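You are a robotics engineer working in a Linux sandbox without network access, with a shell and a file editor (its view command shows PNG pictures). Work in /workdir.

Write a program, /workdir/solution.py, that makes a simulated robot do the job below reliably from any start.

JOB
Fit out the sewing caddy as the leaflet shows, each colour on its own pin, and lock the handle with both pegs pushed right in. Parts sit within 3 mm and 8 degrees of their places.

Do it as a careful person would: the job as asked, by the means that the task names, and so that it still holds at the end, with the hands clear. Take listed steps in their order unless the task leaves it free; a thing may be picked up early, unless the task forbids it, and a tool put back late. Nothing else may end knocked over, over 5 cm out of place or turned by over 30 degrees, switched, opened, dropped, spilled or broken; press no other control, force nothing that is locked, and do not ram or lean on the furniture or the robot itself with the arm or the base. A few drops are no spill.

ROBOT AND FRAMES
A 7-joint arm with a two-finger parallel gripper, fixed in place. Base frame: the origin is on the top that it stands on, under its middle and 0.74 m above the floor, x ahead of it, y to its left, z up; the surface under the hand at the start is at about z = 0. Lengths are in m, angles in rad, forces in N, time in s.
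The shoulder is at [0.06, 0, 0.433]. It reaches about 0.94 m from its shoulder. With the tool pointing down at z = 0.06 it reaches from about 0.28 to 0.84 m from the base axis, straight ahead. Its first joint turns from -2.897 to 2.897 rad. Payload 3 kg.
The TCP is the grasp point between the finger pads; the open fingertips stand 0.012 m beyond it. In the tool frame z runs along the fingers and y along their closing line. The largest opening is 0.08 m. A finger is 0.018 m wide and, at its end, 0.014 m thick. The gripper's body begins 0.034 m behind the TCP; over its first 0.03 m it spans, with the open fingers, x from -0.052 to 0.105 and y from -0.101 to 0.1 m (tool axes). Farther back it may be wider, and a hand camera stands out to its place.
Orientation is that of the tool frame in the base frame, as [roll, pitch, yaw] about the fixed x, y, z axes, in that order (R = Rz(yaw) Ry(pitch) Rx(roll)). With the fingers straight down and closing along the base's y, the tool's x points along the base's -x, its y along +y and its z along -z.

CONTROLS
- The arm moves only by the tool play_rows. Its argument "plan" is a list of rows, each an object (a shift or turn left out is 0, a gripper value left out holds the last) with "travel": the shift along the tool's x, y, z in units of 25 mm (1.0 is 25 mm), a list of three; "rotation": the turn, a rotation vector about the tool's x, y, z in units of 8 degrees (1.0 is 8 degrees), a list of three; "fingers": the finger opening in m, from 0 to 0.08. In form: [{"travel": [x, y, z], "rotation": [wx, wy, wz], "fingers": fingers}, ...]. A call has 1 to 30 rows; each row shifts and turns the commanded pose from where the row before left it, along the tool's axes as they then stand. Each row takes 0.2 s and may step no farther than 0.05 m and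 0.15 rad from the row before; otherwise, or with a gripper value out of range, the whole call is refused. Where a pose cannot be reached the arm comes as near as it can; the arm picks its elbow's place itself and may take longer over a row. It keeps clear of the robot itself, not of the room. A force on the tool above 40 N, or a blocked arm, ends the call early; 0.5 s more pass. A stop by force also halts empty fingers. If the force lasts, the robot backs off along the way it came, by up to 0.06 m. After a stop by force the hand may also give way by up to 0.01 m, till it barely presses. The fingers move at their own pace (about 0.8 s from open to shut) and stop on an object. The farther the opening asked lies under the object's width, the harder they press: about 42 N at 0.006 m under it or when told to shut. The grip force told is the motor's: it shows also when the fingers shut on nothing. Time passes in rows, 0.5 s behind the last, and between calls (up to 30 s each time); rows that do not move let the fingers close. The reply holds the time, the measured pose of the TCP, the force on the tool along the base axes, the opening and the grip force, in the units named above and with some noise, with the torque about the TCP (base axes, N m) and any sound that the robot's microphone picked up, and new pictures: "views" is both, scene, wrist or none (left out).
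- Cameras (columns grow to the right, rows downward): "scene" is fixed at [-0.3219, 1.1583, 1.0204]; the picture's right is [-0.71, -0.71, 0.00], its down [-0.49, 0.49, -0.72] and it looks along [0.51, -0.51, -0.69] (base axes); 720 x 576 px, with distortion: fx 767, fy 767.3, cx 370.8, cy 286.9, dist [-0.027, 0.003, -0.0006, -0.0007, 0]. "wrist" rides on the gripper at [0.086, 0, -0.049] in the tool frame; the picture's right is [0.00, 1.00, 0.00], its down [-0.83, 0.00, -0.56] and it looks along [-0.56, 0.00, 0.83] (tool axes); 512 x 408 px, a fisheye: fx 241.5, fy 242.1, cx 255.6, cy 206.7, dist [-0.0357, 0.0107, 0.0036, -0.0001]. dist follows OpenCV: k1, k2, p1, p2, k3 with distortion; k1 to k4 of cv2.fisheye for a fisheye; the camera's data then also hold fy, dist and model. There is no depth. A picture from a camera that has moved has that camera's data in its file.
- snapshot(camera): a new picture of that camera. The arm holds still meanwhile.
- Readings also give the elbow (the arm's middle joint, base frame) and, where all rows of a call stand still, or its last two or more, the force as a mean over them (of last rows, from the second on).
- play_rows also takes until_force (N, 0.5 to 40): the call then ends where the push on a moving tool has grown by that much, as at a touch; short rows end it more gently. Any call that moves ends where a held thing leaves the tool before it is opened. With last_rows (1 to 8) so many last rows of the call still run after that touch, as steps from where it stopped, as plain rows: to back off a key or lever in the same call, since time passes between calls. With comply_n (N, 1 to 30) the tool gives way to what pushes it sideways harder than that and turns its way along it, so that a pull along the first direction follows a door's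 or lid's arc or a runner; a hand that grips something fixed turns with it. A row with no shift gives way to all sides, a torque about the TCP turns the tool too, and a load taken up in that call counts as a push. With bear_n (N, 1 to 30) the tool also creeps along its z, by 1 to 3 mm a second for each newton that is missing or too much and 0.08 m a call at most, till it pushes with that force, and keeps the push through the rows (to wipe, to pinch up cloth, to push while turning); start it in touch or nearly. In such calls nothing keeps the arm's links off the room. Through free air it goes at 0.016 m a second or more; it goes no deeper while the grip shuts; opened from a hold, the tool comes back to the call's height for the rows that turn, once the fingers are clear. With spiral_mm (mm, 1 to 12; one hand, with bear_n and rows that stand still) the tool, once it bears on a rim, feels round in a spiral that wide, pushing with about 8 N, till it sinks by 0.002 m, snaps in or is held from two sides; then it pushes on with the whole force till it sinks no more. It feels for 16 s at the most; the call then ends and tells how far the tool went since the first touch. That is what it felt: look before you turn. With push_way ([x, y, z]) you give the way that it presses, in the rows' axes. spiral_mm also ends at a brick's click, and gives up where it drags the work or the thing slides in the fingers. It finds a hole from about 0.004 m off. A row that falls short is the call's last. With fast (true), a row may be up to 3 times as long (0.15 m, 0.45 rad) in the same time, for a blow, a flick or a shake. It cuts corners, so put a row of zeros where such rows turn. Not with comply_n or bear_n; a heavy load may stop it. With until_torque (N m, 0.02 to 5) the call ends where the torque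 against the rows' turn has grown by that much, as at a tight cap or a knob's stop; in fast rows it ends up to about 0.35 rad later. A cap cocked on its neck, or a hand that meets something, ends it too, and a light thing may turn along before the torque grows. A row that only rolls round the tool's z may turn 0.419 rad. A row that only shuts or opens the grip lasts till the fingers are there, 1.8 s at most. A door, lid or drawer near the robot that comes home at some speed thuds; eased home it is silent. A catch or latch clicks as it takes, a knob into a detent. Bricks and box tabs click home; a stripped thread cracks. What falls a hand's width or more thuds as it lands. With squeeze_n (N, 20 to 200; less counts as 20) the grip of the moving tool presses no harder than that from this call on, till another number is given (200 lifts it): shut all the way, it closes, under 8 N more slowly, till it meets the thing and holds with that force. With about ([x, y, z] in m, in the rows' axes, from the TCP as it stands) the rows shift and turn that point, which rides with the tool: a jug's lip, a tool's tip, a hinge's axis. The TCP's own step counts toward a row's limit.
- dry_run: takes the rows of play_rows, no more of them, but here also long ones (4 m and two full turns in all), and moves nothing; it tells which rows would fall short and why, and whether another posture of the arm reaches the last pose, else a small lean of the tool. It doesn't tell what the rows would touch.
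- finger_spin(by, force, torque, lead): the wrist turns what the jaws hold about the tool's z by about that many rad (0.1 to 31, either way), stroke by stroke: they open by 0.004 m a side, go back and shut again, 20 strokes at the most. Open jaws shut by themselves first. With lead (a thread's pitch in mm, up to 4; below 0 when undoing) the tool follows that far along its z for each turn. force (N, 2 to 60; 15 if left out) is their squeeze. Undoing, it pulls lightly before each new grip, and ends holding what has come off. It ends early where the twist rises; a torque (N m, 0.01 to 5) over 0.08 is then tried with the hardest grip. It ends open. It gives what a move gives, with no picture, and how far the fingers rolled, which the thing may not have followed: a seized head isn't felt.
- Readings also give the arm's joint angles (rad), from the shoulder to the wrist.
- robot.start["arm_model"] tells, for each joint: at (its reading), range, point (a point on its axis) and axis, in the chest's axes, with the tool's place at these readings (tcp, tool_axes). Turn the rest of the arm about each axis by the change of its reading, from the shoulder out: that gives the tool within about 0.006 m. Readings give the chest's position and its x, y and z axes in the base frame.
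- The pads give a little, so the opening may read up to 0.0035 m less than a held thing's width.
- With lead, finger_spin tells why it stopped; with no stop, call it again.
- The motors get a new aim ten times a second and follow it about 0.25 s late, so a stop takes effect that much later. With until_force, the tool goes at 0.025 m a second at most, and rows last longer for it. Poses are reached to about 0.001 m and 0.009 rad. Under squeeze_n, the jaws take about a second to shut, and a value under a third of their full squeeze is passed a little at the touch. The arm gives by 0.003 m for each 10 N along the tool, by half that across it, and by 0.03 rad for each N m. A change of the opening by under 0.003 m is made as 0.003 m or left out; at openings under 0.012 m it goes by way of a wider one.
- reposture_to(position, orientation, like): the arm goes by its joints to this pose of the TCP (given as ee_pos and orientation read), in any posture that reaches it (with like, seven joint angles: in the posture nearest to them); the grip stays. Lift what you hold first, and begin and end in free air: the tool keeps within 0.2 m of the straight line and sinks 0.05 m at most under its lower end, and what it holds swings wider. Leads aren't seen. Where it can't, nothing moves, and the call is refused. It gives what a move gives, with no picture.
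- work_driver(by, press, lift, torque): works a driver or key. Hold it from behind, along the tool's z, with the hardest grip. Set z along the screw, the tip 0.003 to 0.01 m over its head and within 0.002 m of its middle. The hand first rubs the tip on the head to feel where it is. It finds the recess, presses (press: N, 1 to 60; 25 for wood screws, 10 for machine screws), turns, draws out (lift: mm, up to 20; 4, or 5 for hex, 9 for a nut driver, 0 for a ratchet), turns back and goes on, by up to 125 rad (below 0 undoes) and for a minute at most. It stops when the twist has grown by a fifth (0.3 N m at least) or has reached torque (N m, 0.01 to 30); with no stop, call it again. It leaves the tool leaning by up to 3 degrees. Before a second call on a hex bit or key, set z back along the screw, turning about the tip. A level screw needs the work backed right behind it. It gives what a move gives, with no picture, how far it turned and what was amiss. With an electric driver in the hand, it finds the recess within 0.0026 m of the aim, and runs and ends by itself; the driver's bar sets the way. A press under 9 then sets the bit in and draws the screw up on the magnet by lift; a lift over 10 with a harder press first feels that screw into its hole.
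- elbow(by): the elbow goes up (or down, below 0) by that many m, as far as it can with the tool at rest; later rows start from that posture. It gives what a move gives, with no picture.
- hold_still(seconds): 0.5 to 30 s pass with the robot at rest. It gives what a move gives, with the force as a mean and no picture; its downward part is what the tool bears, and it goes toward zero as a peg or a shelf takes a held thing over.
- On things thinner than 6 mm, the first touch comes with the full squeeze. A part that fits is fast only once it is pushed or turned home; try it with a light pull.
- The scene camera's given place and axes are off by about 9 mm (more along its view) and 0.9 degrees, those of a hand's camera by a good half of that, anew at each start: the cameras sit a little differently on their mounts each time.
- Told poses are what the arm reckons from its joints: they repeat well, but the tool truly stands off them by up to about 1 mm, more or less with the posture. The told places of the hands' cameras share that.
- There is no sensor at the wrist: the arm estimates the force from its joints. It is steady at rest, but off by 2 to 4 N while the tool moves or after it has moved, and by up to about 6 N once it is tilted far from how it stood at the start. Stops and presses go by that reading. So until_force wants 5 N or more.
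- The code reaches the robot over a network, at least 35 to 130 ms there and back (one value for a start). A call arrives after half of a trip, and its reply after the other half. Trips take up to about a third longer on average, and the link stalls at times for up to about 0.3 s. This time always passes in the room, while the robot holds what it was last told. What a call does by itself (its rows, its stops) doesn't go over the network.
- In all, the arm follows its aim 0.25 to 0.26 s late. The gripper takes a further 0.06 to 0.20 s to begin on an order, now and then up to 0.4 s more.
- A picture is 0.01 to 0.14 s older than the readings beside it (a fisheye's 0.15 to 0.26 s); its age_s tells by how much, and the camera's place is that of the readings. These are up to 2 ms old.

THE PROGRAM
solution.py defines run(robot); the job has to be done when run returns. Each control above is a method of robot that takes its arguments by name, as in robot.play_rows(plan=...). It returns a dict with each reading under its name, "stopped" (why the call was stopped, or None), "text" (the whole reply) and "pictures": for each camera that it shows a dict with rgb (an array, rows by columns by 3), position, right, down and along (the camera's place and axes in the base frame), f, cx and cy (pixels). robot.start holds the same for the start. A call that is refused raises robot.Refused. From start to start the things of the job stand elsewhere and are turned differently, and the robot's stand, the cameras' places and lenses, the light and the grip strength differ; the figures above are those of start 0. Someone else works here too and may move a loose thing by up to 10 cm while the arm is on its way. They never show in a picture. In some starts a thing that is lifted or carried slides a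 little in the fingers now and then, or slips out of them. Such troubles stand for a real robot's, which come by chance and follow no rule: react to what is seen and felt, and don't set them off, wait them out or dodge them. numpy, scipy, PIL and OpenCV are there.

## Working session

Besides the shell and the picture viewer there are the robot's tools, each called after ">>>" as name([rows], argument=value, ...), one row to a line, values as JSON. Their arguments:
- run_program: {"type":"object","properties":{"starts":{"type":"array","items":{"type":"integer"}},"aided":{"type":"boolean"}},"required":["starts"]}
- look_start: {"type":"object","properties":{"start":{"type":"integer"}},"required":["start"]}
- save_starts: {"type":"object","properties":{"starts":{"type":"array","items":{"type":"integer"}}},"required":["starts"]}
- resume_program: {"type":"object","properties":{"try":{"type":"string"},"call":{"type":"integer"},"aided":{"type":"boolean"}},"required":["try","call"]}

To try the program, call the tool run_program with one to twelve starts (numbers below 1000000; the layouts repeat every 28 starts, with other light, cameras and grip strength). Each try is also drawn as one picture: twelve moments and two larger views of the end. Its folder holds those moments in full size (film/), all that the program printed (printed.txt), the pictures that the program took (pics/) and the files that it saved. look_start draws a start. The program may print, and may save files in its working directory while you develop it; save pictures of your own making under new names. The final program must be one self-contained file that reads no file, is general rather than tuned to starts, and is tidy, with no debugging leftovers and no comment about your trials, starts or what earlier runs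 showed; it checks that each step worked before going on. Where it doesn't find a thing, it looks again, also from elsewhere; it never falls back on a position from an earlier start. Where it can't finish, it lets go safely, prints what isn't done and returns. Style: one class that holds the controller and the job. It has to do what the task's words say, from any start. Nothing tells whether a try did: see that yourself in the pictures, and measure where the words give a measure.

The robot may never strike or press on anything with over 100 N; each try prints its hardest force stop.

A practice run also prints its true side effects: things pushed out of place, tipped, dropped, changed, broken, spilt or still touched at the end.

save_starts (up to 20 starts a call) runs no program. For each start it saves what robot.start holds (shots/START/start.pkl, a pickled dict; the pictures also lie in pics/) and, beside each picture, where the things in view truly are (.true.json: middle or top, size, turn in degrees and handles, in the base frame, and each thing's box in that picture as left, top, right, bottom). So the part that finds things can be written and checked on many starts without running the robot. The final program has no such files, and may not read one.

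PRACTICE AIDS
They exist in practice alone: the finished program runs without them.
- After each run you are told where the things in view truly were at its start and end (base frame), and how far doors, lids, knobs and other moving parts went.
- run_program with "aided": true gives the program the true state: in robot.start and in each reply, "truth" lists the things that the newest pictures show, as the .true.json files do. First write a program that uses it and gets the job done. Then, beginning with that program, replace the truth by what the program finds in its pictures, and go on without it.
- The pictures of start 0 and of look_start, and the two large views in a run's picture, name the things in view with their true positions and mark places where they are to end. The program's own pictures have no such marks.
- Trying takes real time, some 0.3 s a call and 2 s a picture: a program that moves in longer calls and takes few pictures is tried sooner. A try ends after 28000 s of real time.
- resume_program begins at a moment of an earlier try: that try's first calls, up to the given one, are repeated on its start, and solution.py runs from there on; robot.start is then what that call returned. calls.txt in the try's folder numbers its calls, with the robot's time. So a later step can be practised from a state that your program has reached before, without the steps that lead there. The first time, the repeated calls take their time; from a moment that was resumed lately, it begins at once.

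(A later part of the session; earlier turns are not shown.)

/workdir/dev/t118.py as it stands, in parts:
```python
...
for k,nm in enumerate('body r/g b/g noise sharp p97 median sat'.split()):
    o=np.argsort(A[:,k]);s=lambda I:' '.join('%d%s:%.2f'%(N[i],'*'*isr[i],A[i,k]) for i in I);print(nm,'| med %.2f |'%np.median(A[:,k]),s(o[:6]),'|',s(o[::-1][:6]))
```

```bash
cd /workdir/dev; cat src/42_find.py
```

```text
    # ------------------------------------------------------------ finding

    def colour_match(self, item, view, offsets):
        """How well a thing's faces show their colours, less what shows of its own colour around it."""
        camera, where, shape = self.camera(view), self.placed(item, view), item.shape
        eye, middle = camera[:3, 3], apply(where, shape.middle)
        rays = unit(apply(along(middle - eye, middle), DISC * shape.radius) - eye)
        depth, faces = cast(shape, where, eye, rays)
        spots = eye + rays * np.where(faces < 0, norm(middle - eye), depth)[:, None]
        seen = self.in_sight(spots, view)
        spots, faces, rays = spots[seen], faces[seen], rays[seen]
        if shape is THIMBLE:
            dull = mirrored(shape, where, spots, faces, rays)[:, 2] < 0
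            faces[dull & (np.array(shape.colours)[faces] == "shine")] = -1
        tones = sample(view.tones, project(view.lens, camera, spots + offsets[:, None]))
        colours = np.array([COLOURS[name] for name in shape.colours])
        inside = likeness(tones[:, faces >= 0], colours[faces[faces >= 0]]).sum(1)
        beside = likeness(tones[:, faces < 0], np.array(COLOURS[item.mark[0]])).sum(1) if item.mark else 0
        return inside / ((faces >= 0).sum() + beside + 1)

    def agreement(self, item, views, offsets=np.zeros((1, 3)), by_edges=0.5):
        """How well the views show the thing, from 0 to 1, with its pose shifted by each of the offsets.

        A divider's short edges count more: only they tell where it is along its length.
        """
        edge, colour, count = np.zeros(len(offsets)), np.zeros(len(offsets)), 0
        for view in views:
            points, tangents = self.edges(item, view, max(2.5, 60 * item.shape.radius))
            if len(points) > 4:
                camera = self.camera(view)
                ahead, pixels = (project(view.lens, camera, points + step * tangents) for step in (1e-5, 0))
                dx, dy = unit(ahead - pixels).T
                grain = sample(view.grain, project(view.lens, camera, points + offsets[:, None]))
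                weights = 1 + 3 * ("divider" in item.name) * (np.abs(tangents @ self.placed(item, view)[:3, 0]) < 0.5)
                edge += (grain * np.c_[dx * dx - dy * dy, 2 * dx * dy]).sum(2) @ weights
                colour += self.colour_match(item, view, offsets) * weights.sum()
                count += weights.sum()
        return np.maximum(edge, 0) ** by_edges * colour ** (1 - by_edges) / (count + 6 * len(views) + 1)

    def best_of(self, item, views, guesses, offsets, keep=3, by_edges=0.5):
        """Tries the guesses, each shifted by all the offsets, and gives the best poses."""
        tried = []
        for item.pose in guesses:
            scores = self.agreement(item, views, offsets, by_edges)
            tried.append((scores.max(), shift(*offsets[scores.argmax()]) @ item.pose))
        return [where for _, where in sorted(tried, key=lambda pair: -pair[0])[:keep]]

    def polish(self, item, views, guesses, freedom):
        """Fits the thing from each guess and keeps the best; gives its agreement."""
        fitted = []
        for item.pose in guesses:
            self.refine([(item, freedom)], views, (5, 4, 3, 2))
            fitted.append((self.agreement(item, views)[0], item.pose))
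        score, item.pose = max(fitted, key=lambda pair: pair[0])
        return score

    def ground_plan(self, views, heights):
        """Level grids round the robot, and a function that tells how the views agree on a colour there."""
        grid = np.stack(np.meshgrid(*GROUND, heights, indexing="ij"), -1)
        points, sightings, voters = grid.reshape(-1, 3), [], np.full(grid.size // 3, 0.5)
        within = self.mat.pose is None or distance(WORKPLACE, self.mat.pose, points) < 0
        for view in views:
            camera = self.camera(view)
            near = np.flatnonzero(within & (norm(points - camera[:3, 3], axis=1) < (0.55 if view.on_hand else 3)))
            near = near[self.in_sight(points[near], view)]
            sightings.append((near, sample(view.tones, project(view.lens, camera, points[near]))))
            voters[near] += 1

        def votes(colour):
            total = np.zeros(len(points))
            for seen, tones in sightings:
                total[seen] += likeness(tones, np.array(COLOURS[colour]))
            return (total / voters).reshape(grid.shape[:3]).max(2)

        return grid[:, :, 0] * (1, 1, 0), votes

    @staticmethod
    def best_oblong(grid, evidence, half, hollow=(0, 0)):
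        """The level pose at which an oblong of this half length and width, less a hollow, covers most evidence."""
        ticks = np.arange(-round(norm(half) / CELL), round(norm(half) / CELL) + 1) * CELL
        window, fits = np.dstack(np.meshgrid(ticks, ticks, indexing="ij")), []
        for spin in (turn("z", angle) for angle in np.arange(0, 180, 1.5) * DEG):
            outer, inner = ((np.abs(window @ spin[:2, :2]) < size).all(2).astype(float) for size in (half, hollow))
            sums = cv2.filter2D(evidence, -1, outer - inner)
            fits.append((sums.max(), shift(*grid.reshape(-1, 3)[sums.argmax()]) @ spin))
        return max(fits, key=lambda fit: fit[0])[1]

    def find_mat(self, views):
        """Finds the mat, with the leaflet on it facing the robot; tells whether both show."""
        self.set_mat(None)
        grid, votes = self.ground_plan(views, [MAT_TOP * MM])
        places = self.best_oblong(grid, votes("mat") - 0.7 * votes("table") - 0.05, MAT.boxes[1, 1, :2]) @ HALF_TURNS
        self.set_mat(min(places, key=lambda where: inverse(where)[1, 3]))
        return all(self.agreement(item, views, by_edges=0)[0] > SEEN / 2 for item in (self.mat, self.leaflet))

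    def set_mat(self, where):
        self.mat.pose = self.table.pose = self.rests.pose = where
        self.leaflet.pose = None if where is None else where @ LEAFLET_ON_MAT

    def find_caddy(self, views):
        """Finds the caddy afresh by its rim, the same way round as before if it is known; tells whether it shows."""
        last, self.caddy.pose = self.caddy.pose, None
        self.follow_caddy()
        grid, votes = self.ground_plan(views, [MAT_TOP * MM + CADDY_OUTSIDE[2] - 3 * MM])
        places = self.best_oblong(grid, ridges(votes("walnut")), CADDY_OUTSIDE[:2], CADDY_INSIDE) @ HALF_TURNS
        guesses = [shift(z=7.5 * MM) @ place @ turn("z", k * DEG) for place in places for k in (-3, 0, 3)
                   if last is None or gap(place, last)[1] < 90 * DEG]
        guesses = self.best_of(self.caddy, views, guesses, 3 * SQUARE)
        score = self.polish(self.caddy, views, guesses, slack(5, 3, 2, 3))
        if score < SEEN:
            self.caddy.pose = last
        self.follow_caddy()
        return score >= SEEN

    def follow_caddy(self):
        for part in self.parts:
            if part.fitted is not None:
                part.pose = None if self.caddy.pose is None else self.caddy.pose @ part.fitted

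    def find_pads(self, views):
        """Sets the hand's camera roughly, so that the dark pads show where they should."""
        ticks = np.arange(-15, 15.1, 1.5) * MM
        offsets, contrast = np.array(list(product(ticks, repeat=3))), 0
        for view in views:
            points = pad_edges(view.opening)[0] - offsets[:, None]
            outer, inner = (sample(view.tones[..., 2], project(view.lens, self.mount, points + side * PAD_NORMALS))
                            for side in SIDES)
            contrast = contrast + (outer - inner).mean(1)
        self.mount = shift(*offsets[contrast.argmax()]) @ self.mount
        self.refine([], views, (3, 2), calibrate=True)

    def ground(self, points):
        """How high the table, the mat, its rests or the caddy are at these points."""
        eye = points.mean(0) + 3 * UP
        rays = unit(points - eye)
        return eye[2] + rays[:, 2] * np.min([cast(item.shape, item.pose, eye, rays)[0]
                                             for item in (self.table, self.mat, self.rests, self.caddy)], 0)

    def rested(self, part, axis, place):
        """The pose of a small part with its axis that way, its mark over the place and its foot on the ground."""
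        where = along(axis, place - part.mark[1] * MM * axis)
        return shift(z=self.ground(place[None])[0] - apply(where, part.points)[:, 2].min()) @ where

    def vacant(self, places, heights):
        """Which places have no known part, nor the leaflet or the robot's stand, at any of these heights."""
        columns = np.array([places + height * UP for height in heights])
        return np.all([distance(other.shape, other.pose, columns, 0.01).min(0) > 4 * MM for other in self.obstacles()
                       if other.name not in ("table", "mat", "rests", "caddy")], 0)

    def on_mat(self, points):
        return distance(MAT, self.mat.pose, points * (1, 1, 0) + 7 * MM * UP) < 0

    def over_caddy(self, points):
        return (np.abs(apply(inverse(self.caddy.pose), points)[..., :2]) < CADDY_INSIDE).all(-1)

    def blobs(self, part, grid, votes):
        """The places where a small part's colour shows most as a patch of its size, clear of known things."""
        votes, size = cv2.GaussianBlur(votes(part.mark[0]), (0, 0), 0.7), round(part.shape.radius / CELL) + 1
        ring = cv2.circle(np.zeros((2 * size + 1,) * 2, np.uint8), (size, size), size, 1)
        votes, places = (votes - 0.85 * cv2.dilate(votes, ring)).ravel(), grid.reshape(-1, 3)
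        votes *= self.vacant(places, np.arange(0.012, 0.1, 0.015)) * (1 - 0.6 * self.over_caddy(places))
        for _ in range(5):
            best = votes.argmax()
            yield places[best], votes[best]
            votes[norm(places - places[best], axis=1) < 18 * MM] = 0

    def fit_small(self, part, views, place):
        """Fits a small part in any attitude that it could keep at this place; gives its agreement."""
        rough = [self.rested(part, axis, place) for axis in [UP, *SPINS[::3, :3, 0]]]
        mark = part.mark[1] * MM * UP
        place = apply(self.best_of(part, views, rough, 6 * SQUARE, keep=1, by_edges=0.2)[0], mark)
        level = np.ptp(self.ground(place + part.shape.radius * SPINS[:, :3, 0])) < 2 * MM
        guesses = [self.rested(part, axis, place) for axis in ATTITUDES[:2 + len(SPINS) if level else None]]
        fits = []
        for guess in self.best_of(part, views, guesses, 2.5 * CUBE, keep=4):
            score, axis = self.polish(part, views, [guess], LOOSE), part.pose[:3, 2]
            if abs(axis[2]) > np.cos((30 if level else 6) * DEG):
                upright = self.rested(part, UP * np.sign(axis[2]), apply(part.pose, mark))
                score = self.polish(part, views, [upright], RESTING)
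            elif abs(axis[2]) > 0.25:
                score *= 0.6 if level else 0.9
            if distance(CADDY, self.caddy.pose, apply(part.pose, part.points)).min() < -3 * MM:
                score *= 0.5
            if part.shape is PEG and self.over_caddy(part.pose[:3, 3]):
                score *= 0.6
            where, part.pose = part.pose, None
            fits.append((score * self.vacant(apply(where, [mark]), [0])[0], where))
        score, part.pose = max(fits, key=lambda fit: fit[0])
        return score

    def find_small(self, part, views, plan):
        """Tries the part's last place, then the likeliest patches of its colour; gives the best agreement."""
        fits, places = [], list(self.blobs(part, *plan))
        if part.last is not None:
            places.insert(0, (apply(part.last, part.mark[1] * MM * UP) * (1, 1, 0), max(places[0][1], 0.01)))
        for place, strength in places:
            if fits and (fits[-1][0] > SURE or strength < 0.25 * fits[0][2]):
                break
            fits.append((self.fit_small(part, views, place), part.pose, strength))
        score, part.pose, _ = max(fits, key=lambda fit: fit[0] * max(fit[2], 0) ** 0.2)
        return score

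    def fit_long(self, part, views, guesses, freedom):
        """The agreement and pose of a long part's best fit from these guesses; it may not run through a thing."""
        score = self.polish(part, views, guesses, freedom)
        core = apply(part.pose, part.points * (1, 0, 1))
        overlap = sum((distance(other.shape, other.pose, core) < -1.5 * MM).mean()
                      for other in self.obstacles() if other is not part and other is not self.rests)
        return score * max(1 - 4 * overlap, 0), part.pose

    def fit_standing(self, part, views, guess):
        guesses = [guess @ turn("z", k * DEG) for k in (-4, -2, 0, 2, 4)]
        return self.fit_long(part, views, self.best_of(part, views, guesses, 2.5 * SQUARE, keep=2), slack(3, 1, 1, 2))

    def fit_tumbled(self, part, views, standing):
        """Fits a long part that has fallen over near this standing pose, or on to something there."""
        middle = shift(*part.shape.middle)
        centre = standing @ shift(z=0.06)
        guesses = [centre @ turn("z", yaw * DEG) @ turn("x", roll * DEG) @ inverse(middle)
                   for yaw in range(-21, 22, 3) for roll in (0, 30, -30, 60, -60, 75, -75, 90, -90, 105, -105)]
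        offsets = np.array(list(product([0], range(-90, 91, 4), range(-57, 4, 4)))) * MM @ standing[:3, :3].T
        slides = np.array(list(product(range(-44, 45, 2), (-2, 0, 2), (-2, 0, 2)))) * MM @ standing[:3, :3].T
        fits = []
        for rough in self.best_of(part, views, guesses, offsets, keep=6, by_edges=0.3):
            rough = shift(z=max(-apply(rough, part.points)[:, 2].min(), 0)) @ rough
            guesses = [rough @ middle @ turn("y", y * DEG) @ turn("z", z * DEG) @ flip @ inverse(middle)
                       for y, z in [(0, 0), *product((-5, -1.5, 1.5, 5), repeat=2)] for flip in (np.eye(4), FLIP)]
            fits.append(self.fit_long(part, views, self.best_of(part, views, guesses, slides, keep=2), LOOSE))
        return max(fits, key=lambda fit: fit[0])

    def find_long(self, part, views):
        """Finds a divider or the handle standing in its rest or under its last place; else anywhere, or fallen."""
        places = [self.mat.pose @ part.rest]
        if part.last is not None:
            places.append(shift(*apply(part.last, part.shape.middle)[:2], MAT_TOP * MM)
                          @ turn("z", np.arctan2(*part.last[1::-1, 0])))
        fits = [self.fit_standing(part, views, place) for place in places]
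        if part.last is not None:
            fits.append(self.fit_long(part, views, self.best_of(part, views, [part.last], 2 * CUBE, keep=1), LOOSE))
        if max(score for score, _ in fits) < SURE:
            part.pose = None
            top = MAT_TOP * MM + part.points[:, 2].max() - 5 * MM
            grid, votes = self.ground_plan(views, [top])
            evidence = votes(part.shape.colours[0]) * self.vacant(grid, [top]) * self.on_mat(grid)
            where = self.best_oblong(grid, ridges(evidence), (part.points[:, 0].max(), 5 * MM))
            fits.append(self.fit_standing(part, views, shift(z=MAT_TOP * MM) @ where))
        if max(score for score, _ in fits) < SURE:
            fits.append(self.fit_tumbled(part, views, places[-1]))
        score, part.pose = max(fits, key=lambda fit: fit[0])
        return score

    def fit_seated(self, part, views):
        """Fits a part as being in its seat at any depth, a divider also with one end up; gives its agreement."""
        seat = self.caddy.pose @ part.seat
        axis, tips = seat[:3, 2], np.linspace(-0.5, 0.5, 9) * part.entry / part.points[:, 0].max()
        guesses = [seat @ shift(z=4 * MM) @ turn("y", tip) for tip in (tips if "divider" in part.name else [0])]
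        guesses = self.best_of(part, views, guesses, np.arange(-4, part.entry / MM)[:, None] * MM * axis, keep=2)
        score = self.polish(part, views, guesses, np.r_[0.4 * MM + 3 * MM * np.abs(axis), [2 * DEG] * 3])
        if "divider" in part.name and self.off_seat(part)[1] > part.entry - 5 * MM:
            slides = np.arange(-20, 21)[:, None] * MM * part.pose[:3, 0]
            score = self.polish(part, views, self.best_of(part, views, [part.pose], slides, keep=1), RESTING)
        return score

    def find_parts(self, parts, views):
        """Finds these parts in the views; those that don't show are left without a pose."""
        for part in parts:
            part.pose = None
        plan = self.ground_plan(views, np.array([12, 25, 45, 70]) * MM)
        for part in sorted(parts, key=lambda part: -part.shape.radius):
            fits = [(self.find_small(part, views, plan) if part.mark else self.find_long(part, views), part.pose)]
            if part.last is not None and gap(part.last, self.caddy.pose @ part.seat)[0] < part.entry + 0.03:
                fits.append((1.2 * self.fit_seated(part, views), part.pose))
            score, where = max(fits, key=lambda fit: fit[0])
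            part.sure = score > SURE and abs(where[2, 2]) > 0.99 and part.shape is not THIMBLE
            part.pose, part.last = (where, where) if score > SEEN else (None, part.last)

    def track(self, item, views, ways, freedom, by_edges=0.8):
        """Refits a thing that may have slid a little along these ways; gives its agreement."""
        offsets = np.array(list(product(range(-9, 10), repeat=len(ways)))) @ ways * 1.5 * MM
        scores = self.agreement(item, views, offsets @ views[0].tool[:3, :3].T if item.held else offsets)
        slid = shift(*offsets[scores.argmax()]) @ item.pose
        score = self.polish(item, views, [item.pose], freedom)
        stayed = item.pose
        if gap(slid, stayed)[0] > (1 if item is self.caddy else 2.5) * MM:
            if self.polish(item, views, [slid], np.maximum(freedom, RESTING)) < 1.12 * score:
                item.pose = stayed
        return self.agreement(item, views, by_edges=by_edges)[0]
```

```bash
cd /workdir/dev; cat src/45_look.py src/50_plan.py
```

```text
    # ------------------------------------------------------------ looking round

    def look_at(self, target, away, side, slope):
        """A list of one picture of a level frame's origin, from that side; empty if the hand can't get there."""
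        ray = (target @ turn("z", side * DEG) @ turn("y", slope * DEG))[:3, 2]
        goals = along(-ray, target[:3, 3] + away * ray) @ SPINS @ inverse(GAZE)
        cost, joints = self.rate(goals[:, None], self.opening)
        cost += 0.15 * np.abs(joints - self.joints).max(1)
        for best in np.argsort(cost)[:3]:
            if np.isfinite(cost[best]) and self.reach(goals[best], joints[best]):
                return [self.look()]
        return []

    def look_round(self, point, away):
        target = pose(self.mat.pose[:3, :3], point)
        return [view for side in (-45, 45, 135, 225)
                for view in self.look_at(target, away, side, 30) or self.look_at(target, away + 0.03, side, 10)]

    def tour(self):
        """Pictures of the whole workplace; the fingers' changing gap helps to place the camera."""
        views = []
        for ((x, y), away, side, slope), opening in zip(TOUR, TOUR_OPENINGS):
            if abs(opening - self.opening) > 5 * MM:
                self.grip(opening)
            views += self.look_at(self.mat.pose @ shift(x * MM, y * MM, 0.02), away * MM, side, slope)
        require(len(views) > 3, "the hand cannot get round the mat")
        return views

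    def locate_mat(self):
        """Finds the mat in the scene's picture, with the arm moved aside if need be."""
        picture = self.robot.start["pictures"]["scene"]
        for aside in (0.25, -0.25, 0, None):
            self.tints.clear()
            if self.find_mat([self.view_of(picture, on_hand=False)]):
                return
            self.set_mat(None)
            require(aside is not None, "the mat is not to be seen")
            goal = shift(*HUB) @ shift(0, aside, 0.4) @ turn("y", np.pi)
            self.travel(goal, self.postures(goal[None])[0][0])
            picture = self.robot.snapshot(camera="scene")["pictures"]["scene"]

    def survey(self):
        """Finds the mat, the caddy and the parts, and learns how the hand's camera sits."""
        self.locate_mat()
        for part in self.parts:
            part.pose = None if part.mark else self.mat.pose @ part.rest
        views = self.tour()
        self.find_pads(views)
        require(self.find_mat(views), "the mat is not to be seen from the hand")
        guesses = [self.mat.pose @ turn("z", k * DEG) for k in (-1, 0, 1)]
        self.polish(self.mat, views, self.best_of(self.mat, views, guesses, 3 * SQUARE, keep=1), slack(5, 0.3, 0.1, 1))
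        self.set_mat(self.mat.pose)
        require(self.find_caddy(views), "the caddy is not to be seen")
        self.refine([(self.caddy, slack(3, 2, 2, 1))], views, (4, 3, 2, 1.5), calibrate=True)
        for peg in self.parts[-2:]:
            peg.last = self.mat.pose @ peg.rest
        self.find_parts(self.parts, views)
        self.pair_pegs()
        return True

    def pair_pegs(self):
        """Gives each peg the seat at its own end of the caddy."""
        one, other = self.parts[-2:]
        ends = [0 if peg.pose is None else (inverse(self.caddy.pose) @ peg.pose)[0, 3] for peg in (one, other)]
        if ends[0] < ends[1]:
            one.seat, other.seat = other.seat, one.seat

    def lose(self, part, why):
        part.last, part.pose, part.sure = part.pose, None, False
        raise RuntimeError(f"the {part.name} {why}")

    def search(self, part):
        """Looks round a part's last place, then over the mat, then round the rest of the table."""
        self.grip(0.08)
        if part.last is not None:
            target = apply(part.last, part.shape.middle) * (1, 1, 0) + 0.02 * UP
            away = part.shape.radius + (0.2 if part.pose is None else 0.14)
            self.find_parts([part], self.look_round(target, away))
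        if part.pose is None:
            self.find_parts([part], self.tour())
        for place in apply(self.mat.pose, OUTSKIRTS):
            if part.pose is None:
                self.find_parts([part], self.look_round(place, 0.27))
        require(part.pose is not None, f"the {part.name} is not to be seen")

    def check_caddy(self, views):
        """Refits the caddy, or finds it anew if it has been moved. Views from very near are left out."""
        last = self.caddy.pose
        views = [view for view in views if distance(CADDY, last, self.camera(view)[None, :3, 3]) > 42 * MM]
        if views and self.track(self.caddy, views, np.eye(3)[:2], STEADY) < 1.2 * SEEN:
            self.caddy.pose = last
            self.move(shift(z=max(0.2 - self.aim[2, 3], 0.03)) @ self.aim)
            self.find_caddy(self.look_round(last[:3, 3], 0.33))
            raise RuntimeError("the caddy was not where it had been")
        self.follow_caddy()

    # ------------------------------------------------------------ planning

    def ways(self, part, places, paths, opening, extra=0):
        """The best few of the hand's paths to these places, the cheapest first."""
        cost, joints = self.rate(np.stack(paths, 1), opening, part)
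        cost = cost + extra
        return [Way(cost[k], places[k], paths[0][k], joints[k], opening) for k in np.argsort(cost)[:8]]

    @staticmethod
    def holds_for(part):
        return part.holds + part.rescues * int(part.pose[2, 2] < 0.95)

    def best_pick(self, part, hold):
        """The best way to take the part with this hold; where room is short, with less play and finer turns.

        A divider may be rocked a little in its rests, which lets the hand lean off what is near.
        """
        def way_to(turns, play, extra):
            places = (part.pose @ turns[:, None] @ part.alike @ hold.rock).reshape(-1, 4, 4)
            goals = places @ hold.pose
            paths = [*(goals @ shift(z=-HOVER * share) for share in (1, 0.5, 0.2)), shift(z=0.04) @ goals, goals]
            if hold.play and not part.mark:
                extra = np.where(places[:, 2, 2] > part.pose[2, 2], extra, np.inf)
            return self.ways(part, places, paths, hold.width + hold.play + play, extra)[0]

        if "divider" in part.name and part.pose[2, 2] >= 0.95:
            return way_to(ROCKS, 2 * PLAY, np.arange(6) > 1)
        way = way_to(FINE_SPINS[:1], PLAY, 0)
        return way if np.isfinite(way.cost) else way_to(FINE_SPINS[:3 if part.mark else 1], PLAY / 2, 3)

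    def placings(self, part, hold, errand):
        """The best ways to bring the part to one of an errand's places, coming along its z or from above."""
        goals = errand.places @ hold.pose
        backs = [errand.places @ shift(z=errand.entry * share) @ hold.pose for share in (1, 0.5)]
        first = errand.places @ shift(z=errand.entry + 12 * MM) @ hold.pose if errand.entry else shift(z=0.02) @ goals
        paths = [first, *backs, shift(z=0.04) @ first, goals @ shift(z=-RETREAT), goals]
        return self.ways(part, errand.places, paths, hold.width + 5 * MM, errand.extra)

    def plan(self, part, errands):
        """The hold and the errand that together cost least, or None."""
        holds, picks, best = self.holds_for(part), {}, Plan(np.inf, None, None, None)
        tilts = [hold.cost + tilt_cost(part.pose @ part.alike @ hold.rock @ hold.pose).min() for hold in holds]
        floors = [(tilt + errand.cost + tilt_cost(errand.places @ hold.pose).min(), k, errand)
                  for k, (tilt, hold) in enumerate(zip(tilts, holds)) for errand in errands
                  if not (hold.rough and errand.entry)]
        for floor, k, errand in sorted(floors, key=lambda row: row[0]):
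            if floor + 0.3 >= best.cost:
                break
            hold = holds[k]
            if k not in picks:
                picks[k] = self.best_pick(part, hold)
            cost = hold.cost + picks[k].cost + errand.cost
            if cost < best.cost:
                cost += self.placings(part, hold, errand)[0].cost
                best = min(best, Plan(cost, hold, picks[k], errand), key=lambda plan: plan.cost)
        return best if best.hold else None

    def seating(self, part):
        """The errand of bringing the part to its seat. A peg stops short, for the hand to clear the handle."""
        short = 10 * MM * (part.shape is PEG)
        return Errand(0, self.caddy.pose @ part.seat @ shift(z=short) @ part.alike[:len(SPINS)], part.entry - short)

    def free_spots(self, part, turns, hand=None):
        """Poses on the mat, first those where the part is most clear of things and of a hand at this pose."""
        spots = (self.mat.pose @ SPOTS[:, None] @ turns).reshape(-1, 4, 4)
        points = apply(spots, part.points[::len(part.points) // 60])
        points = np.hstack([points, points * (1, 1, 0) + 40 * MM * UP])
        reach = norm((spots[:, :3, 3] - self.pivots[0])[:, :2], axis=1)
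        way = norm(spots[:, :3, 3] - (self.tool if part.held else part.pose)[:3, 3], axis=1)
        cost = np.where(self.on_mat(points).all(1), (reach - 0.5) ** 2 / 2 + way / 16, np.inf)
        for other in self.obstacles() + [thing("hand", PALM, hand)] * (hand is not None):
            if other is not part and other is not self.mat and other is not self.table:
                ample = 0.04 if other is self.rests or other is self.leaflet and not part.mark else 0.14
                room = distance(other.shape, other.pose, points, ample).min(1)
                cost += np.where(room > 6 * MM, (1 - room / ample) ** 2 * ample, np.inf)
        return spots[[k for k in np.argsort(cost)[::3] if np.isfinite(cost[k])]]

    def regrasp_costs(self, part, places):
        """How hard it is, from each of these places on the mat, to take the part with a hold that suits its seat."""
        seats, costs = self.seating(part).places, []
        tilts = np.array([tilt_cost(places[0] @ part.alike @ hold.pose) + tilt_cost(seats @ hold.pose).min()
                          for hold in part.holds])
        for k, variant in np.argwhere(tilts < tilts.min() + 0.01):
            if part.holds[k].cost < 3:
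                goals = places @ part.alike[variant] @ part.holds[k].pose
                paths = np.stack([goals @ shift(z=-HOVER), goals], 1)
                costs.append(self.rate(paths, part.holds[k].width + PLAY, part)[0])
        return np.min(costs, 0)

    def shifting(self, part, hand=None):
        """Errands of putting the part down in a free spot: upright or on its side, or nearly so."""
        tipping = np.arctan2(part.points[:, 0].max(), part.shape.middle[2])
        stands = [(0, 0), (1.5, 0.3 * tipping), (3.5, 0.55 * tipping), (5, 90 * DEG), (7, 106 * DEG)]
        stands = [(0, 90 * DEG), (2, 128 * DEG)] if part.shape is PEG else stands if part.mark else stands[:1]
        spots = self.free_spots(part, SPINS[:1] if part.mark else SPINS[:12:2], hand)[:12]
        turns, errands = SPINS[::6] if part.mark else HALF_TURNS, []
        for k in range(0, len(spots), 3):
            frames, extra = (spots[k:k + 3, None] @ SPINS[::2 if part.mark else len(SPINS)]).reshape(-1, 4, 4), 0
            for cost, tilt in stands:
                places = frames @ shift(z=-apply(turn("y", tilt), part.points)[:, 2].min()) @ turn("y", tilt)
                if tilt == 90 * DEG:
                    extra = self.regrasp_costs(part, places).repeat(len(turns))
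                places = (places[:, None] @ turns).reshape(-1, 4, 4)
                errands.append(Errand(7 + cost + k / 2 + 8 * part.shifts, places, 0, extra))
        return errands + self.relaying(part)

    def relaying(self, part):
        """The errand, for a fallen long part, of laying it where it can be raised: a divider on the caddy's rim."""
        if part.mark or (self.tool @ part.pose if part.held else part.pose)[2, 2] >= 0.95:
            return []
        if part.shape is HANDLE:
            places = self.free_spots(part, SPINS[::2] @ at(0, 62.5, 7.8, "x", 90))[:60]
        else:
            places = self.caddy.pose @ [at(x, y, 53, "z", yaw) @ turn("x", 90 * DEG) for x, y, yaw in LEDGES]
            places = places[self.least_distance(apply(places, part.points), 0.01, part) > -1 * MM]
        if not len(places):
            return []
        costs, seats = [], self.seating(part).places
        for hold, variant in product(part.rescues, part.alike):
            goals = places @ variant @ hold.rock @ hold.pose
            if tilt_cost(goals[0]) + (tilt := tilt_cost(seats @ hold.pose).min()) < 5.5:
                paths = np.stack([goals @ shift(z=-HOVER), goals], 1)
                costs.append(hold.cost + tilt + self.rate(paths, hold.width + hold.play + PLAY, part)[0])
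        extra = np.min(costs, 0).repeat(2)
        return [Errand(7 + 8 * part.shifts, (places[:, None] @ HALF_TURNS).reshape(-1, 4, 4), 0, extra)]

    def effort(self, part):
        """The least cost of taking the part, with any hold, plus the least of seating it, with any other."""
        pick = place = np.inf
        for hold in self.holds_for(part):
            if hold.cost < pick:
                pick = min(pick, hold.cost + self.best_pick(part, hold).cost)
            if hold.cost < place:
                place = min(place, hold.cost + self.placings(part, hold, self.seating(part))[0].cost)
        return pick + place

    def best_plan(self, part):
        """Straight to the seat if that is easy; else a stop on the mat, for a better hold, is weighed too."""
        plan = self.plan(part, [self.seating(part)])
        if part.shifts < 4 and (plan.cost > 7 if plan else np.isfinite(self.effort(part))):
            plan = self.plan(part, [self.seating(part), *self.shifting(part)])
        return plan

    def shoving(self, step):
        """The best way for the parted fingertips to come up to the caddy's wall, to push it by this step."""
        wall = shift(*-unit(step) * CADDY_OUTSIDE + 35 * MM * UP) @ turn("z", np.arctan2(step[1], step[0]))
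        leans = np.array([shift(-14 * MM) @ turn("y", lean) for lean in LEANS])
        goals = (self.caddy.pose @ wall @ leans[:, None] @ HALF_TURNS @ FLIP @ shift(z=-12 * MM)).reshape(-1, 4, 4)
        return self.ways(None, goals, [goals @ shift(z=-HOVER * share) for share in (1, 0.5, 0)], 0.04)[0]

    def shove_cost(self, part, step):
        """How hard it is to push the caddy by this step, and after that to fit the part and the pegs."""
        cost, where = self.shoving(step).cost, self.caddy.pose
        self.caddy.pose = where @ shift(*step)
        self.follow_caddy()
        footprint = apply(self.caddy.pose, skin(CADDY, 8 * MM)) * (1, 1, 0) + 14 * MM * UP
        loose = [other for other in self.parts if other.fitted is None and other.pose is not None]
        if any(distance(other.shape, other.pose, footprint).min() < 0 for other in (self.rests, self.leaflet, *loose)):
            cost = np.inf
        for other in loose:
            if np.isfinite(cost) and (other is part or other.shape is PEG):
                cost += min(self.effort(other), np.inf if other is part else 50)
        self.caddy.pose = where
        self.follow_caddy()
        return cost
```

```bash
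cd /workdir/dev; cat src/60_hand.py src/70_job.py; cat devtail.py; cat x_all.py
```

```text
    # ------------------------------------------------------------ handling

    def take(self, part, plan):
        """Picks the part up, after a last look at it."""
        hold, width = plan.hold.pose, plan.hold.width
        variant = inverse(part.pose) @ plan.pick.where
        self.grip(plan.pick.opening)
        self.travel(plan.pick.first, plan.pick.joints)
        if self.track(part, [self.look()], np.eye(3)[:2], RESTING, by_edges=0.5) < SEEN:
            self.lose(part, "is not where it had been")
        goal = part.pose @ variant @ hold
        self.move(goal @ shift(z=-HOVER / 2), rest=1)
        self.feel(goal, 2 * MM, 8)
        if gap(self.tool, goal)[0] > 3 * MM:
            self.lose(part, "cannot be got at")
        self.grip(0)
        if not -4.5 * MM < self.opening - width < 4.5 * MM:
            self.lose(part, "did not come between the fingers")
        part.pose = twist(untwist(inverse(self.tool) @ goal) * (1, 0, 1, 0, 1, 0)) @ inverse(hold)
        part.held = True
        self.move(shift(z=36 * MM) @ self.aim, pace=3 * MM, rest=0)

    def let_go(self, part):
        part.pose, part.held = self.tool @ part.pose, False

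    def release(self, part):
        self.let_go(part)
        self.grip(self.opening + 6 * MM)
        self.move(self.aim @ shift(z=-RETREAT), pace=4 * MM)

    def track_held(self, part, views):
        """Refits the held part, which is likeliest to have slid downward; gives its agreement."""
        down = self.tool[2, :3] * (1, 0, 1)
        ways = np.eye(3)[::2] if part.mark else down[None]
        return self.track(part, views, ways, IN_HAND + np.r_[np.abs(down) * MM, 0, 0, 0])

    def carry(self, part, errands):
        """Carries the held part to just before the best of the errands' places that the arm gets to; gives that."""
        hold = Hold(0, inverse(part.pose), self.opening)
        ways = [(way.cost + errand.cost, way) for errand in errands for way in self.placings(part, hold, errand)]
        for cost, way in sorted(ways, key=lambda pair: pair[0])[:16]:
            if np.isfinite(cost) and self.reach(way.first, way.joints):
                return way.where
        raise RuntimeError(f"the hand cannot bring the {part.name} to its place")

    def insert(self, part):
        """Carries the part to its seat and puts it in, feeling round if it meets a rim.

        A long part goes in with a swirl: with one end on a rim it would tip in the fingers unfelt.
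        """
        errand = self.seating(part)
        seat, entry = inverse(self.caddy.pose) @ self.carry(part, [errand]), errand.entry

        def goal(back, aside=(0, 0)):
            return self.caddy.pose @ seat @ shift(*aside, back) @ inverse(part.pose)

        def short():
            return (inverse(self.caddy.pose @ seat) @ self.tool @ part.pose)[2, 3]

        if part.shape is PEG:
            self.move(shift(z=35 * MM) @ self.aim)
        for aside in [None, *PROBES[part.tries:]]:
            views = [self.look()]
            self.check_caddy(views)
            require(self.track_held(part, views) > SEEN, f"the {part.name} sits badly in the fingers")
            if aside is None:
                self.move(goal(entry + 4 * MM), pace=2 * MM)
                continue
            self.move(goal(entry + 3 * MM, aside), pace=2 * MM)
            swirl = zip(np.linspace(entry + 1 * MM, entry - 9 * MM, len(SWIRL)), aside + 1.2 * MM * unit(SWIRL))
            if part.mark or self.lead([goal(*row) for row in swirl] + [goal(entry - 9 * MM, aside)], until_force=18):
                self.feel(goal(-1 * MM, aside), 1.5 * MM, 14 if part.shape is PEG else 8)
            if short() < max(entry - 6 * MM, entry / 2) + 2 * MM * (part.shape is PEG):
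                for force in (12, 18, 24):
                    if short() > 1.5 * MM:
                        self.lead([goal(short() - 2.5 * MM, beside) for beside in [*SWIRL, (0, 0), (0, 0)]])
                        self.feel(goal(-force * GIVE), 1.5 * MM, force)
                part.tries, part.presses = part.tries + 1, 0
                return self.release(part)
            self.move(goal(entry + 4 * MM, aside), pace=2 * MM)
        raise RuntimeError(f"the {part.name} does not go in")

    def set_down(self, part, *errands):
        place = self.carry(part, errands)
        self.track_held(part, [self.look()])
        goal = place @ inverse(part.pose)
        self.move(shift(z=8 * MM) @ goal, pace=3 * MM)
        self.feel(shift(z=-1.5 * MM) @ goal, 1 * MM, 6)
        self.release(part)
        part.pose, part.last, part.sure, part.shifts = place, place, False, part.shifts + 1

    def press(self, part):
        """Pushes a part that has started in its seat home, with the shut fingertips.

        The push from above reaches well past the seat, as a caddy that overhangs the mat rocks away.
        """
        back, opening = self.off_seat(part)[1], 8 * MM * (part.shape is BOBBIN)
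        errand = Errand(0, self.caddy.pose @ part.seat @ part.alike[:len(SPINS)], max(back, 1 * MM))
        top = shift(20 * MM * (part.shape is CROSS_DIVIDER), 0, part.points[:, 2].max())
        holds = [top @ turn("y", lean) @ FLIP @ shift(-8 * MM * np.sign(lean), 0, -11 * MM) for lean in LEANS]
        way, hold = min(((self.placings(part, Hold(0, hold, opening - 5 * MM), errand)[0], hold) for hold in holds),
                        key=lambda pair: pair[0].cost)
        require(np.isfinite(way.cost), f"the fingers cannot get behind the {part.name}")
        self.grip(opening)
        self.travel(way.first, way.joints)
        self.move(way.where @ shift(z=back + 4 * MM) @ hold, pace=3 * MM)
        beyond = (6 if part.shape is PEG else 16) * MM
        self.feel(way.where @ shift(z=-beyond) @ hold, 1 * MM, 24 if part.presses else 18)
        part.presses += 1
        self.move(way.first, pace=3 * MM)
        self.grip(0.06)
        self.move(self.aim @ shift(z=-30 * MM))

    def shove(self, step):
        """Pushes the caddy over the mat by this step, and finds it again."""
        way = self.shoving(step)
        self.grip(way.opening)
        self.travel(way.first, way.joints)
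        self.move(way.where, pace=4 * MM)
        self.caddy.shoved, step = True, self.caddy.pose[:3, :3] @ step
        self.feel(shift(*step + 5 * MM * unit(step)) @ way.where, 2 * MM, 28)
        self.move(shift(*-8 * MM * unit(step)) @ self.aim, pace=3 * MM)
        self.move(self.aim @ shift(z=-HOVER), pace=5 * MM)
        self.grip(0.08)
        self.caddy.pose = shift(*step) @ self.caddy.pose
        self.follow_caddy()
        require(self.find_caddy(self.look_round(self.caddy.pose[:3, 3], 0.32)), "the caddy is not to be seen")

    def off_seat(self, part):
        """How far the part is beside its seat, how far its higher end is back from it, and how far it is askew."""
        where = inverse(self.caddy.pose @ part.seat) @ part.pose
        offsets = apply(where, part.ends) - part.shape.middle
        tilt = slant((where @ part.alike)[:, :3, 2]).min()
        swerve = 0 if part.mark else np.arccos(min(abs(where[0, 0]), 1))
        return np.array([norm(offsets.mean(0)[:2]), offsets[:, 2].max(), max(tilt, swerve)])

    def is_home(self, part, leeway=1):
        limits = np.array([2.5 * MM, 1.2 * MM if part.shape is PEG else 2 * MM, 6 * DEG])
        return (self.off_seat(part) < leeway * limits).all()

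    def check_seat(self, part):
        """Measures how the part that was just let go sits; a long one or a peg is looked at from its side too."""
        views = [self.look()]
        if not part.mark or part.shape is PEG:
            target = self.caddy.pose @ part.seat @ shift(*part.shape.middle)
            target[:3, :3] = self.caddy.pose[:3, :3] if part.mark else target[:3, :3]
            away = 0.16 if part.mark else 0.22
            views += self.look_at(target, away, -90, 40) or self.look_at(target, away, 90, 40)
        self.check_caddy(views)
        if self.fit_seated(part, views) < SEEN:
            self.lose(part, "is not in its seat")
        part.last = part.pose

    # ------------------------------------------------------------ the job

    def make_way(self, part):
        """Moves off the one loose part that keeps the hand from this one or from its seat, or else the caddy."""
        ends = np.array([where[:3, 3] + height * UP for where in (part.pose, self.caddy.pose @ part.seat)
                         for height in (0.03, 0.1)])
        loose = [other for other in self.parts if other is not part and other.fitted is None and other.pose is not None]
        for other in sorted(loose, key=lambda other: distance(other.shape, other.pose, ends, 0.5).min())[:4]:
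            where, other.pose = other.pose, None
            plan = self.best_plan(part)
            other.pose = where
            if plan := plan and self.plan(other, self.shifting(other, plan.pick.where @ plan.hold.pose)):
                self.take(other, plan)
                self.set_down(other, plan.errand)
                other.berth = BERTH
                return self.search(other)
        part.sure = False
        costs = [np.inf if self.caddy.shoved else self.shove_cost(part, step) for step in SHOVES]
        require(np.isfinite(min(costs)), f"there is no way to grasp the {part.name}")
        self.shove(SHOVES[np.argmin(costs)])

    def advance(self, part):
        """Does the next thing that the part needs."""
        started = (self.off_seat(part) < (3 * MM, part.entry - (2 if part.mark else 5) * MM, 10 * DEG)).all()
        if started and (part.presses < 2 or part.shape is PEG):
            self.press(part)
        elif plan := self.best_plan(part):
            self.take(part, plan)
            if not plan.errand.entry:
                return self.set_down(part, plan.errand)
            self.insert(part)
        else:
            return self.make_way(part)
        self.check_seat(part)

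    def recover(self):
        """Gets the hand free after a mishap, putting down what it holds."""
        for part in self.in_hand():
            self.set_down(part, *self.shifting(part))
        if self.tool[2, 3] < 0.15:
            self.grip(self.opening + PLAY)
            self.feel(self.aim @ shift(z=-RETREAT), 4 * MM, 15)

    def persist(self, step, *arguments):
        """Repeats a step till it tells that it is done, starting afresh after each mishap."""
        self.whim, troubled = 0, False
        for _ in range(ATTEMPTS):
            try:
                if troubled:
                    self.recover()
                troubled = False
                if step(*arguments):
                    return
            except RuntimeError as mishap:
                print(f"Trying again: {mishap}.")
                self.whim, troubled = self.whim + 0.7, True
        raise RuntimeError("no attempt is left")

    def install(self, part):
        """Takes a part one step nearer to its seat; tells whether it is home."""
        part.berth = 0
        if not part.sure:
            self.search(part)
            part.sure = True
        if not self.is_home(part):
            self.advance(part)
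        if part.sure and self.is_home(part):
            part.fitted = inverse(self.caddy.pose) @ part.pose
        return part.fitted is not None

    def inspect(self):
        """Looks the caddy over from all sides, and marks the parts that no longer sit right."""
        self.grip(0.08)
        views = self.look_round(apply(self.caddy.pose, (0, 0, 0.04)), 0.26)
        require(len(views) > 1, "the hand cannot get round the caddy")
        self.check_caddy(views)
        for part in [part for part in self.parts if part.fitted is not None]:
            if self.fit_seated(part, views) < SEEN / 2 or not self.is_home(part, leeway=2):
                part.last, part.fitted, part.sure = part.pose, None, False
        return True

    def fit_out(self, parts):
        """Installs these parts in their order, and sees to it that they have stayed in place."""
        for looked_over in (False, True):
            if looked_over:
                self.persist(self.inspect)
            for part in parts:
                if part.fitted is None:
                    self.persist(self.install, part)

    def retire(self):
        """Lets go of what is still held, where it is safe, and lifts the hand clear."""
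        try:
            self.recover()
        except RuntimeError:
            for part in self.in_hand():
                self.feel(shift(z=-self.tool[2, 3]) @ self.aim, 4 * MM, 6)
                self.release(part)
        self.feel(shift(z=max(0.2 - self.tool[2, 3], 0.02)) @ self.aim, 5 * MM, 15)

    def run(self):
        try:
            self.persist(self.survey)
            self.fit_out(self.parts[:-3])
            self.fit_out(self.parts)
        except RuntimeError as mishap:
            print(f"Giving up: {mishap}.")
        with suppress(RuntimeError):
            self.retire()
        left = [part.name for part in self.parts if part.fitted is None]
        print(f"Not fitted: {', '.join(left)}." if left else "The caddy is fitted out and its handle locked.")


def run(robot):
    CaddyFitter(robot).run()

import pickle, time, traceback, functools, warnings
warnings.filterwarnings('ignore',message='Gimbal')
np.set_printoptions(precision=1,suppress=True,linewidth=200)
def fmt(T):
    return np.r_[T[:3,3]*1e3,np.degrees(Rotation.from_matrix(T[:3,:3]).as_euler('xyz'))]
def truth(r):
    T=r.get('truth',[]);return T['things'] if isinstance(T,dict) else T
def mat_from_truth(T):
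    g={t['name']:t for t in T}
    l=np.array(g['long divider']['centre']);h=np.array(g['carrying handle']['centre'])
    yaw=np.arctan2(*(h-l)[1::-1])-np.arctan2(-105,-338)
    return shift(l[0],l[1],0)@turn('z',yaw)@shift(0,-0.0155,0)
def caddy_truth(T):
    c=[t for t in T if t['name']=='sewing caddy'][0]
    return shift(*c['centre'])@turn('z',c['yaw']*DEG)@shift(z=-0.033)
NAMES={'sewing caddy':'caddy','pincushion':'pincushion','steel thimble':'thimble','needle case':'needle case','wound bobbin':'bobbin','carrying handle':'handle','locking peg':'peg','long divider':'long divider','cross divider':'cross divider',**{c+' cotton reel':c+' reel' for c in PINS}}
LOG,STATES,TRACE=[],[],[None]
def say(*a):
    if TRACE[0]:print(*a,file=TRACE[0],flush=True)
class Proxy:
    def __init__(s,robot):
        s.r=robot;s.start=robot.start;s.Refused=robot.Refused;s.keep('start',{},robot.start)
    def keep(s,name,kw,reply):
        r=dict(reply);r['pictures']={}
        for k,p in (reply.get('pictures') or {}).items():
            p['call']=len(LOG);r['pictures'][k]={**p,'rgb':cv2.imencode('.png',p['rgb'],[cv2.IMWRITE_PNG_COMPRESSION,1])[1]}
        LOG.append((name,kw,r))
        odd=[k[:60] for k in reply if 'out of reach' in k]+[str(reply[k])[:60] for k in reply if 'sound' in k and reply[k]]
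        if reply.get('stopped') or odd:say('      #%d'%(len(LOG)-1),name,(reply.get('stopped') or '')[:70],odd or '','F',reply.get('wrist_force'))
    def __getattr__(s,name):
        def call(**kw):
            try:reply=getattr(s.r,name)(**kw)
            except s.Refused as e:
                say('      REFUSED',name,str(e)[:150]);LOG.append((name,kw,{'refused':str(e)}));raise
            s.keep(name,kw,reply);return reply
        return call
def err(F,item,view=None):
    if isinstance(view,list):view=view[0]
    """estimate less truth, in mm"""
    if item.pose is None:return 'none'
    W=F.placed(item,view or SimpleNamespace(tool=F.tool));c=apply(W,item.shape.middle if item is not F.caddy else (0,0,.033))
    for _,_,r in LOG[::-1]:
        T=[t for t in truth(r) if NAMES.get(t['name'])==item.name] if r.get('pictures') else []
        if T:
            t=min(T,key=lambda t:norm(c-t['centre']))
            dy=(np.degrees(np.arctan2(W[1,0],W[0,0]))-t['yaw']+90)%180-90
            return 'err%s tilt %.0f/%.0f'%((c-t['centre'])*1e3,np.degrees(slant(W[:3,2])),t['tilt'])+('' if item.mark else ' dyaw %.1f'%dy)
        if view is not None and r.get('pictures'):break
    return 'at%s tilt %.0f'%((c*1e3).round(),np.degrees(slant(W[:3,2])))
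def state(F,tag,items,views):
    STATES.append(dict(call=len(LOG)-1,tag=tag,items=[F.things.index(i) if False else [k for k,t in enumerate(F.things) if t is i][0] for i in items],mount=F.mount,tints=dict(F.tints),
        views=[(v.lens.get('call',0),v.on_hand,v.nudge.copy()) for v in views],things=[{k:v for k,v in vars(t).items() if k in('pose','held','last','sure','fitted','shifts','seat','tries','presses','shoved','berth')} for t in F.things]))
    return 's%d'%(len(STATES)-1)
def wrap(name,before=None,after=None):
    if not hasattr(CaddyFitter,name):return
    f=getattr(CaddyFitter,name)
    @functools.wraps(f)
    def g(F,*a,**k):
        t=time.process_time()
        if before:before(F,*a)
        r=f(F,*a,**k)
        F.cpu=time.process_time()-t
        if after:after(F,r,*a)
        return r
    setattr(CaddyFitter,name,g)
def now(F):return '#%d t%.0f'%(len(LOG)-1,F.reply['time'])
def tilt_of(T):return np.degrees(slant(-T[:3,2]))
def dump():pickle.dump((LOG[:1],STATES),open('state.pkl','wb'));pickle.dump((LOG,STATES),open('log.pkl','wb'))
def traced():
    wrap('install',lambda F,p:say('==',p.name,now(F),state(F,'install',[p],[])),lambda F,r,p:say('  ->',r,'cpu %.0f'%F.cpu))
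    wrap('inspect',lambda F:say('== inspect',now(F),state(F,'inspect',[],[])),lambda F,r:say('  -> cpu %.0f'%F.cpu,[p.name for p in F.parts if p.fitted is None]))
    wrap('fit_seated',None,lambda F,r,p,V:say('    seat',p.name,'%.2f'%r,np.array(F.off_seat(p))*(1e3,1e3,1/DEG),err(F,p,V[0]),state(F,'seat',[p],V)))
    for n in 'take insert press set_down search shift_aside make_way'.split():
        wrap(n,lambda F,p,*a,n=n:say(' ',n,p.name,now(F),state(F,n,[p],[])))
    wrap('shove',lambda F,d:say('  shove',d*1e3,now(F),fmt(inverse(F.mat.pose)@F.caddy.pose),state(F,'shove',[F.caddy],[])),lambda F,r,d:say('   ->',fmt(inverse(F.mat.pose)@F.caddy.pose)))
    wrap('recover',lambda F:say('  recover',now(F)))
    wrap('plan',None,lambda F,r,p,*a:say('  plan',p.name,'cpu %.0f'%F.cpu,r and 'cost %.1f hold %s pick cost %.1f tilt %.0f errand %.1f'%(r.cost,fmt(r.hold.pose).round(),r.pick.cost,tilt_of(r.pick.first),r.errand.cost)))
    wrap('take',None,lambda F,r,p,*a:say('    width %.1f force %s'%(F.opening*1e3,F.reply['gripper_force'])))
    wrap('track',None,lambda F,r,p,v,*a:say('    track',p.name,'held'*p.held,'%.2f'%r,err(F,p,v),state(F,'track',[p],v)))
    wrap('find_parts',None,lambda F,r,P,V:[say('    found',state(F,'find',P,V),'cpu %.0f'%F.cpu)]+[say('     ',p.name,'%.2f'%(F.agreement(p,V)[0] if p.pose is not None else 0),err(F,p)) for p in P])
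    wrap('find_caddy',None,lambda F,r,V:say('    caddy',err(F,F.caddy),state(F,'caddy',[F.caddy],V)))
    wrap('release',lambda F,p:say('    release',now(F),'off',np.array(F.off_seat(SimpleNamespace(**{**vars(p),'pose':F.tool@p.pose})))*(1e3,1e3,1/DEG),'F',F.reply['wrist_force']))
    wrap('lose',lambda F,p,why:say('    LOSE',p.name,why,now(F),state(F,'lose',[p],[])))
    global require
    def require(c,o):
        if not c:say('    FAIL',o);raise RuntimeError(o)
def dev_run(robot,job=None):
    TRACE[0]=open('trace.txt','w');traced();F=CaddyFitter(Proxy(robot))
    try:(job or CaddyFitter.run)(F)
    except Exception:
        say(traceback.format_exc());print(traceback.format_exc()[-400:])
    finally:say('END',now(F),'cpu %.0f'%time.process_time(),'rss %.0f'%(__import__('resource').getrusage(0).ru_maxrss/1e3));state(F,'end',[],[]);dump()
def resumed(robot,run,k,job=None):
    """goes on from state k of a run (resume_program at that state's call)"""
    L,S=pickle.load(open(f'/workdir/runs/{run}/state.pkl','rb'));st=S[k];first=dict(L[0][2]);now_=robot.start
    first['pictures']={k:{**p,'rgb':cv2.imdecode(p['rgb'],1)} for k,p in first['pictures'].items()}
    class R:
        start=first
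        def __getattr__(s,n):return getattr(robot,n)
    def go(F):
        F.mount,F.tints=st['mount'],dict(st['tints']);F.robot.keep('resume',{},now_);F.note(now_);F.aim=F.tool
        for t,d in zip(F.things,st['things']):vars(t).update(d)
        (job(F) if job else F.fit_out(F.parts))
    dev_run(R(),go)
def run(robot):dev_run(robot)
```

```bash
cd /workdir/dev; sed -i "s/'\*'\*isr\[i\]/'*'*int(isr[i])/" t118.py; OMP_NUM_THREADS=1 timeout 500 python t118.py
```

```text
164 8
body | med 119.32 | 331:63.85 366:64.40 344:65.27 2:69.63 325:73.08 30:77.33 | 0:202.72 19:200.93 31:199.47 100:197.01 348:191.90 112:191.58
r/g | med 0.06 | 376:-0.06 395:-0.05 12:-0.04 101:-0.02 326:-0.02 0:-0.01 | 118:0.19 114:0.16 307:0.16 20:0.16 331:0.15 104:0.15
b/g | med -0.15 | 331:-0.31 2:-0.30 322:-0.26 118:-0.26 325:-0.26 104:-0.26 | 376:0.01 19:-0.04 112:-0.04 396:-0.04 9:-0.04 343:-0.04
noise | med 10.23 | 376:0.62 282:0.73 100:0.79 353:0.86 395:0.86 345:0.99 | 118:24.22 400:23.10 287:23.06 21:20.67 7:19.85 342:18.96
sharp | med 2.36 | 31:1.77 376:1.77 339:1.79 330:1.81 362:1.82 13:1.88 | 21:2.91 372:2.85 101:2.85 341:2.84 331:2.84 100:2.83
p97 | med 194.50 | 16:127.00 336:143.00 344:149.00 280:157.00 357:162.00 382:165.00 | 307:241.00 31:238.00 0:235.00 112:229.00 348:227.00 358:226.00
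median | med 107.67 | 336:62.33 16:67.00 280:71.67 331:77.00 366:77.67 332:78.67 | 358:153.00 379:143.67 307:137.33 400:137.00 333:137.00 341:132.67
sat | med 0.98 | 118:0.59 307:0.60 362:0.63 5:0.66 104:0.66 107:0.68 | 376:1.42 0:1.32 116:1.32 287:1.29 112:1.28 343:1.27
```

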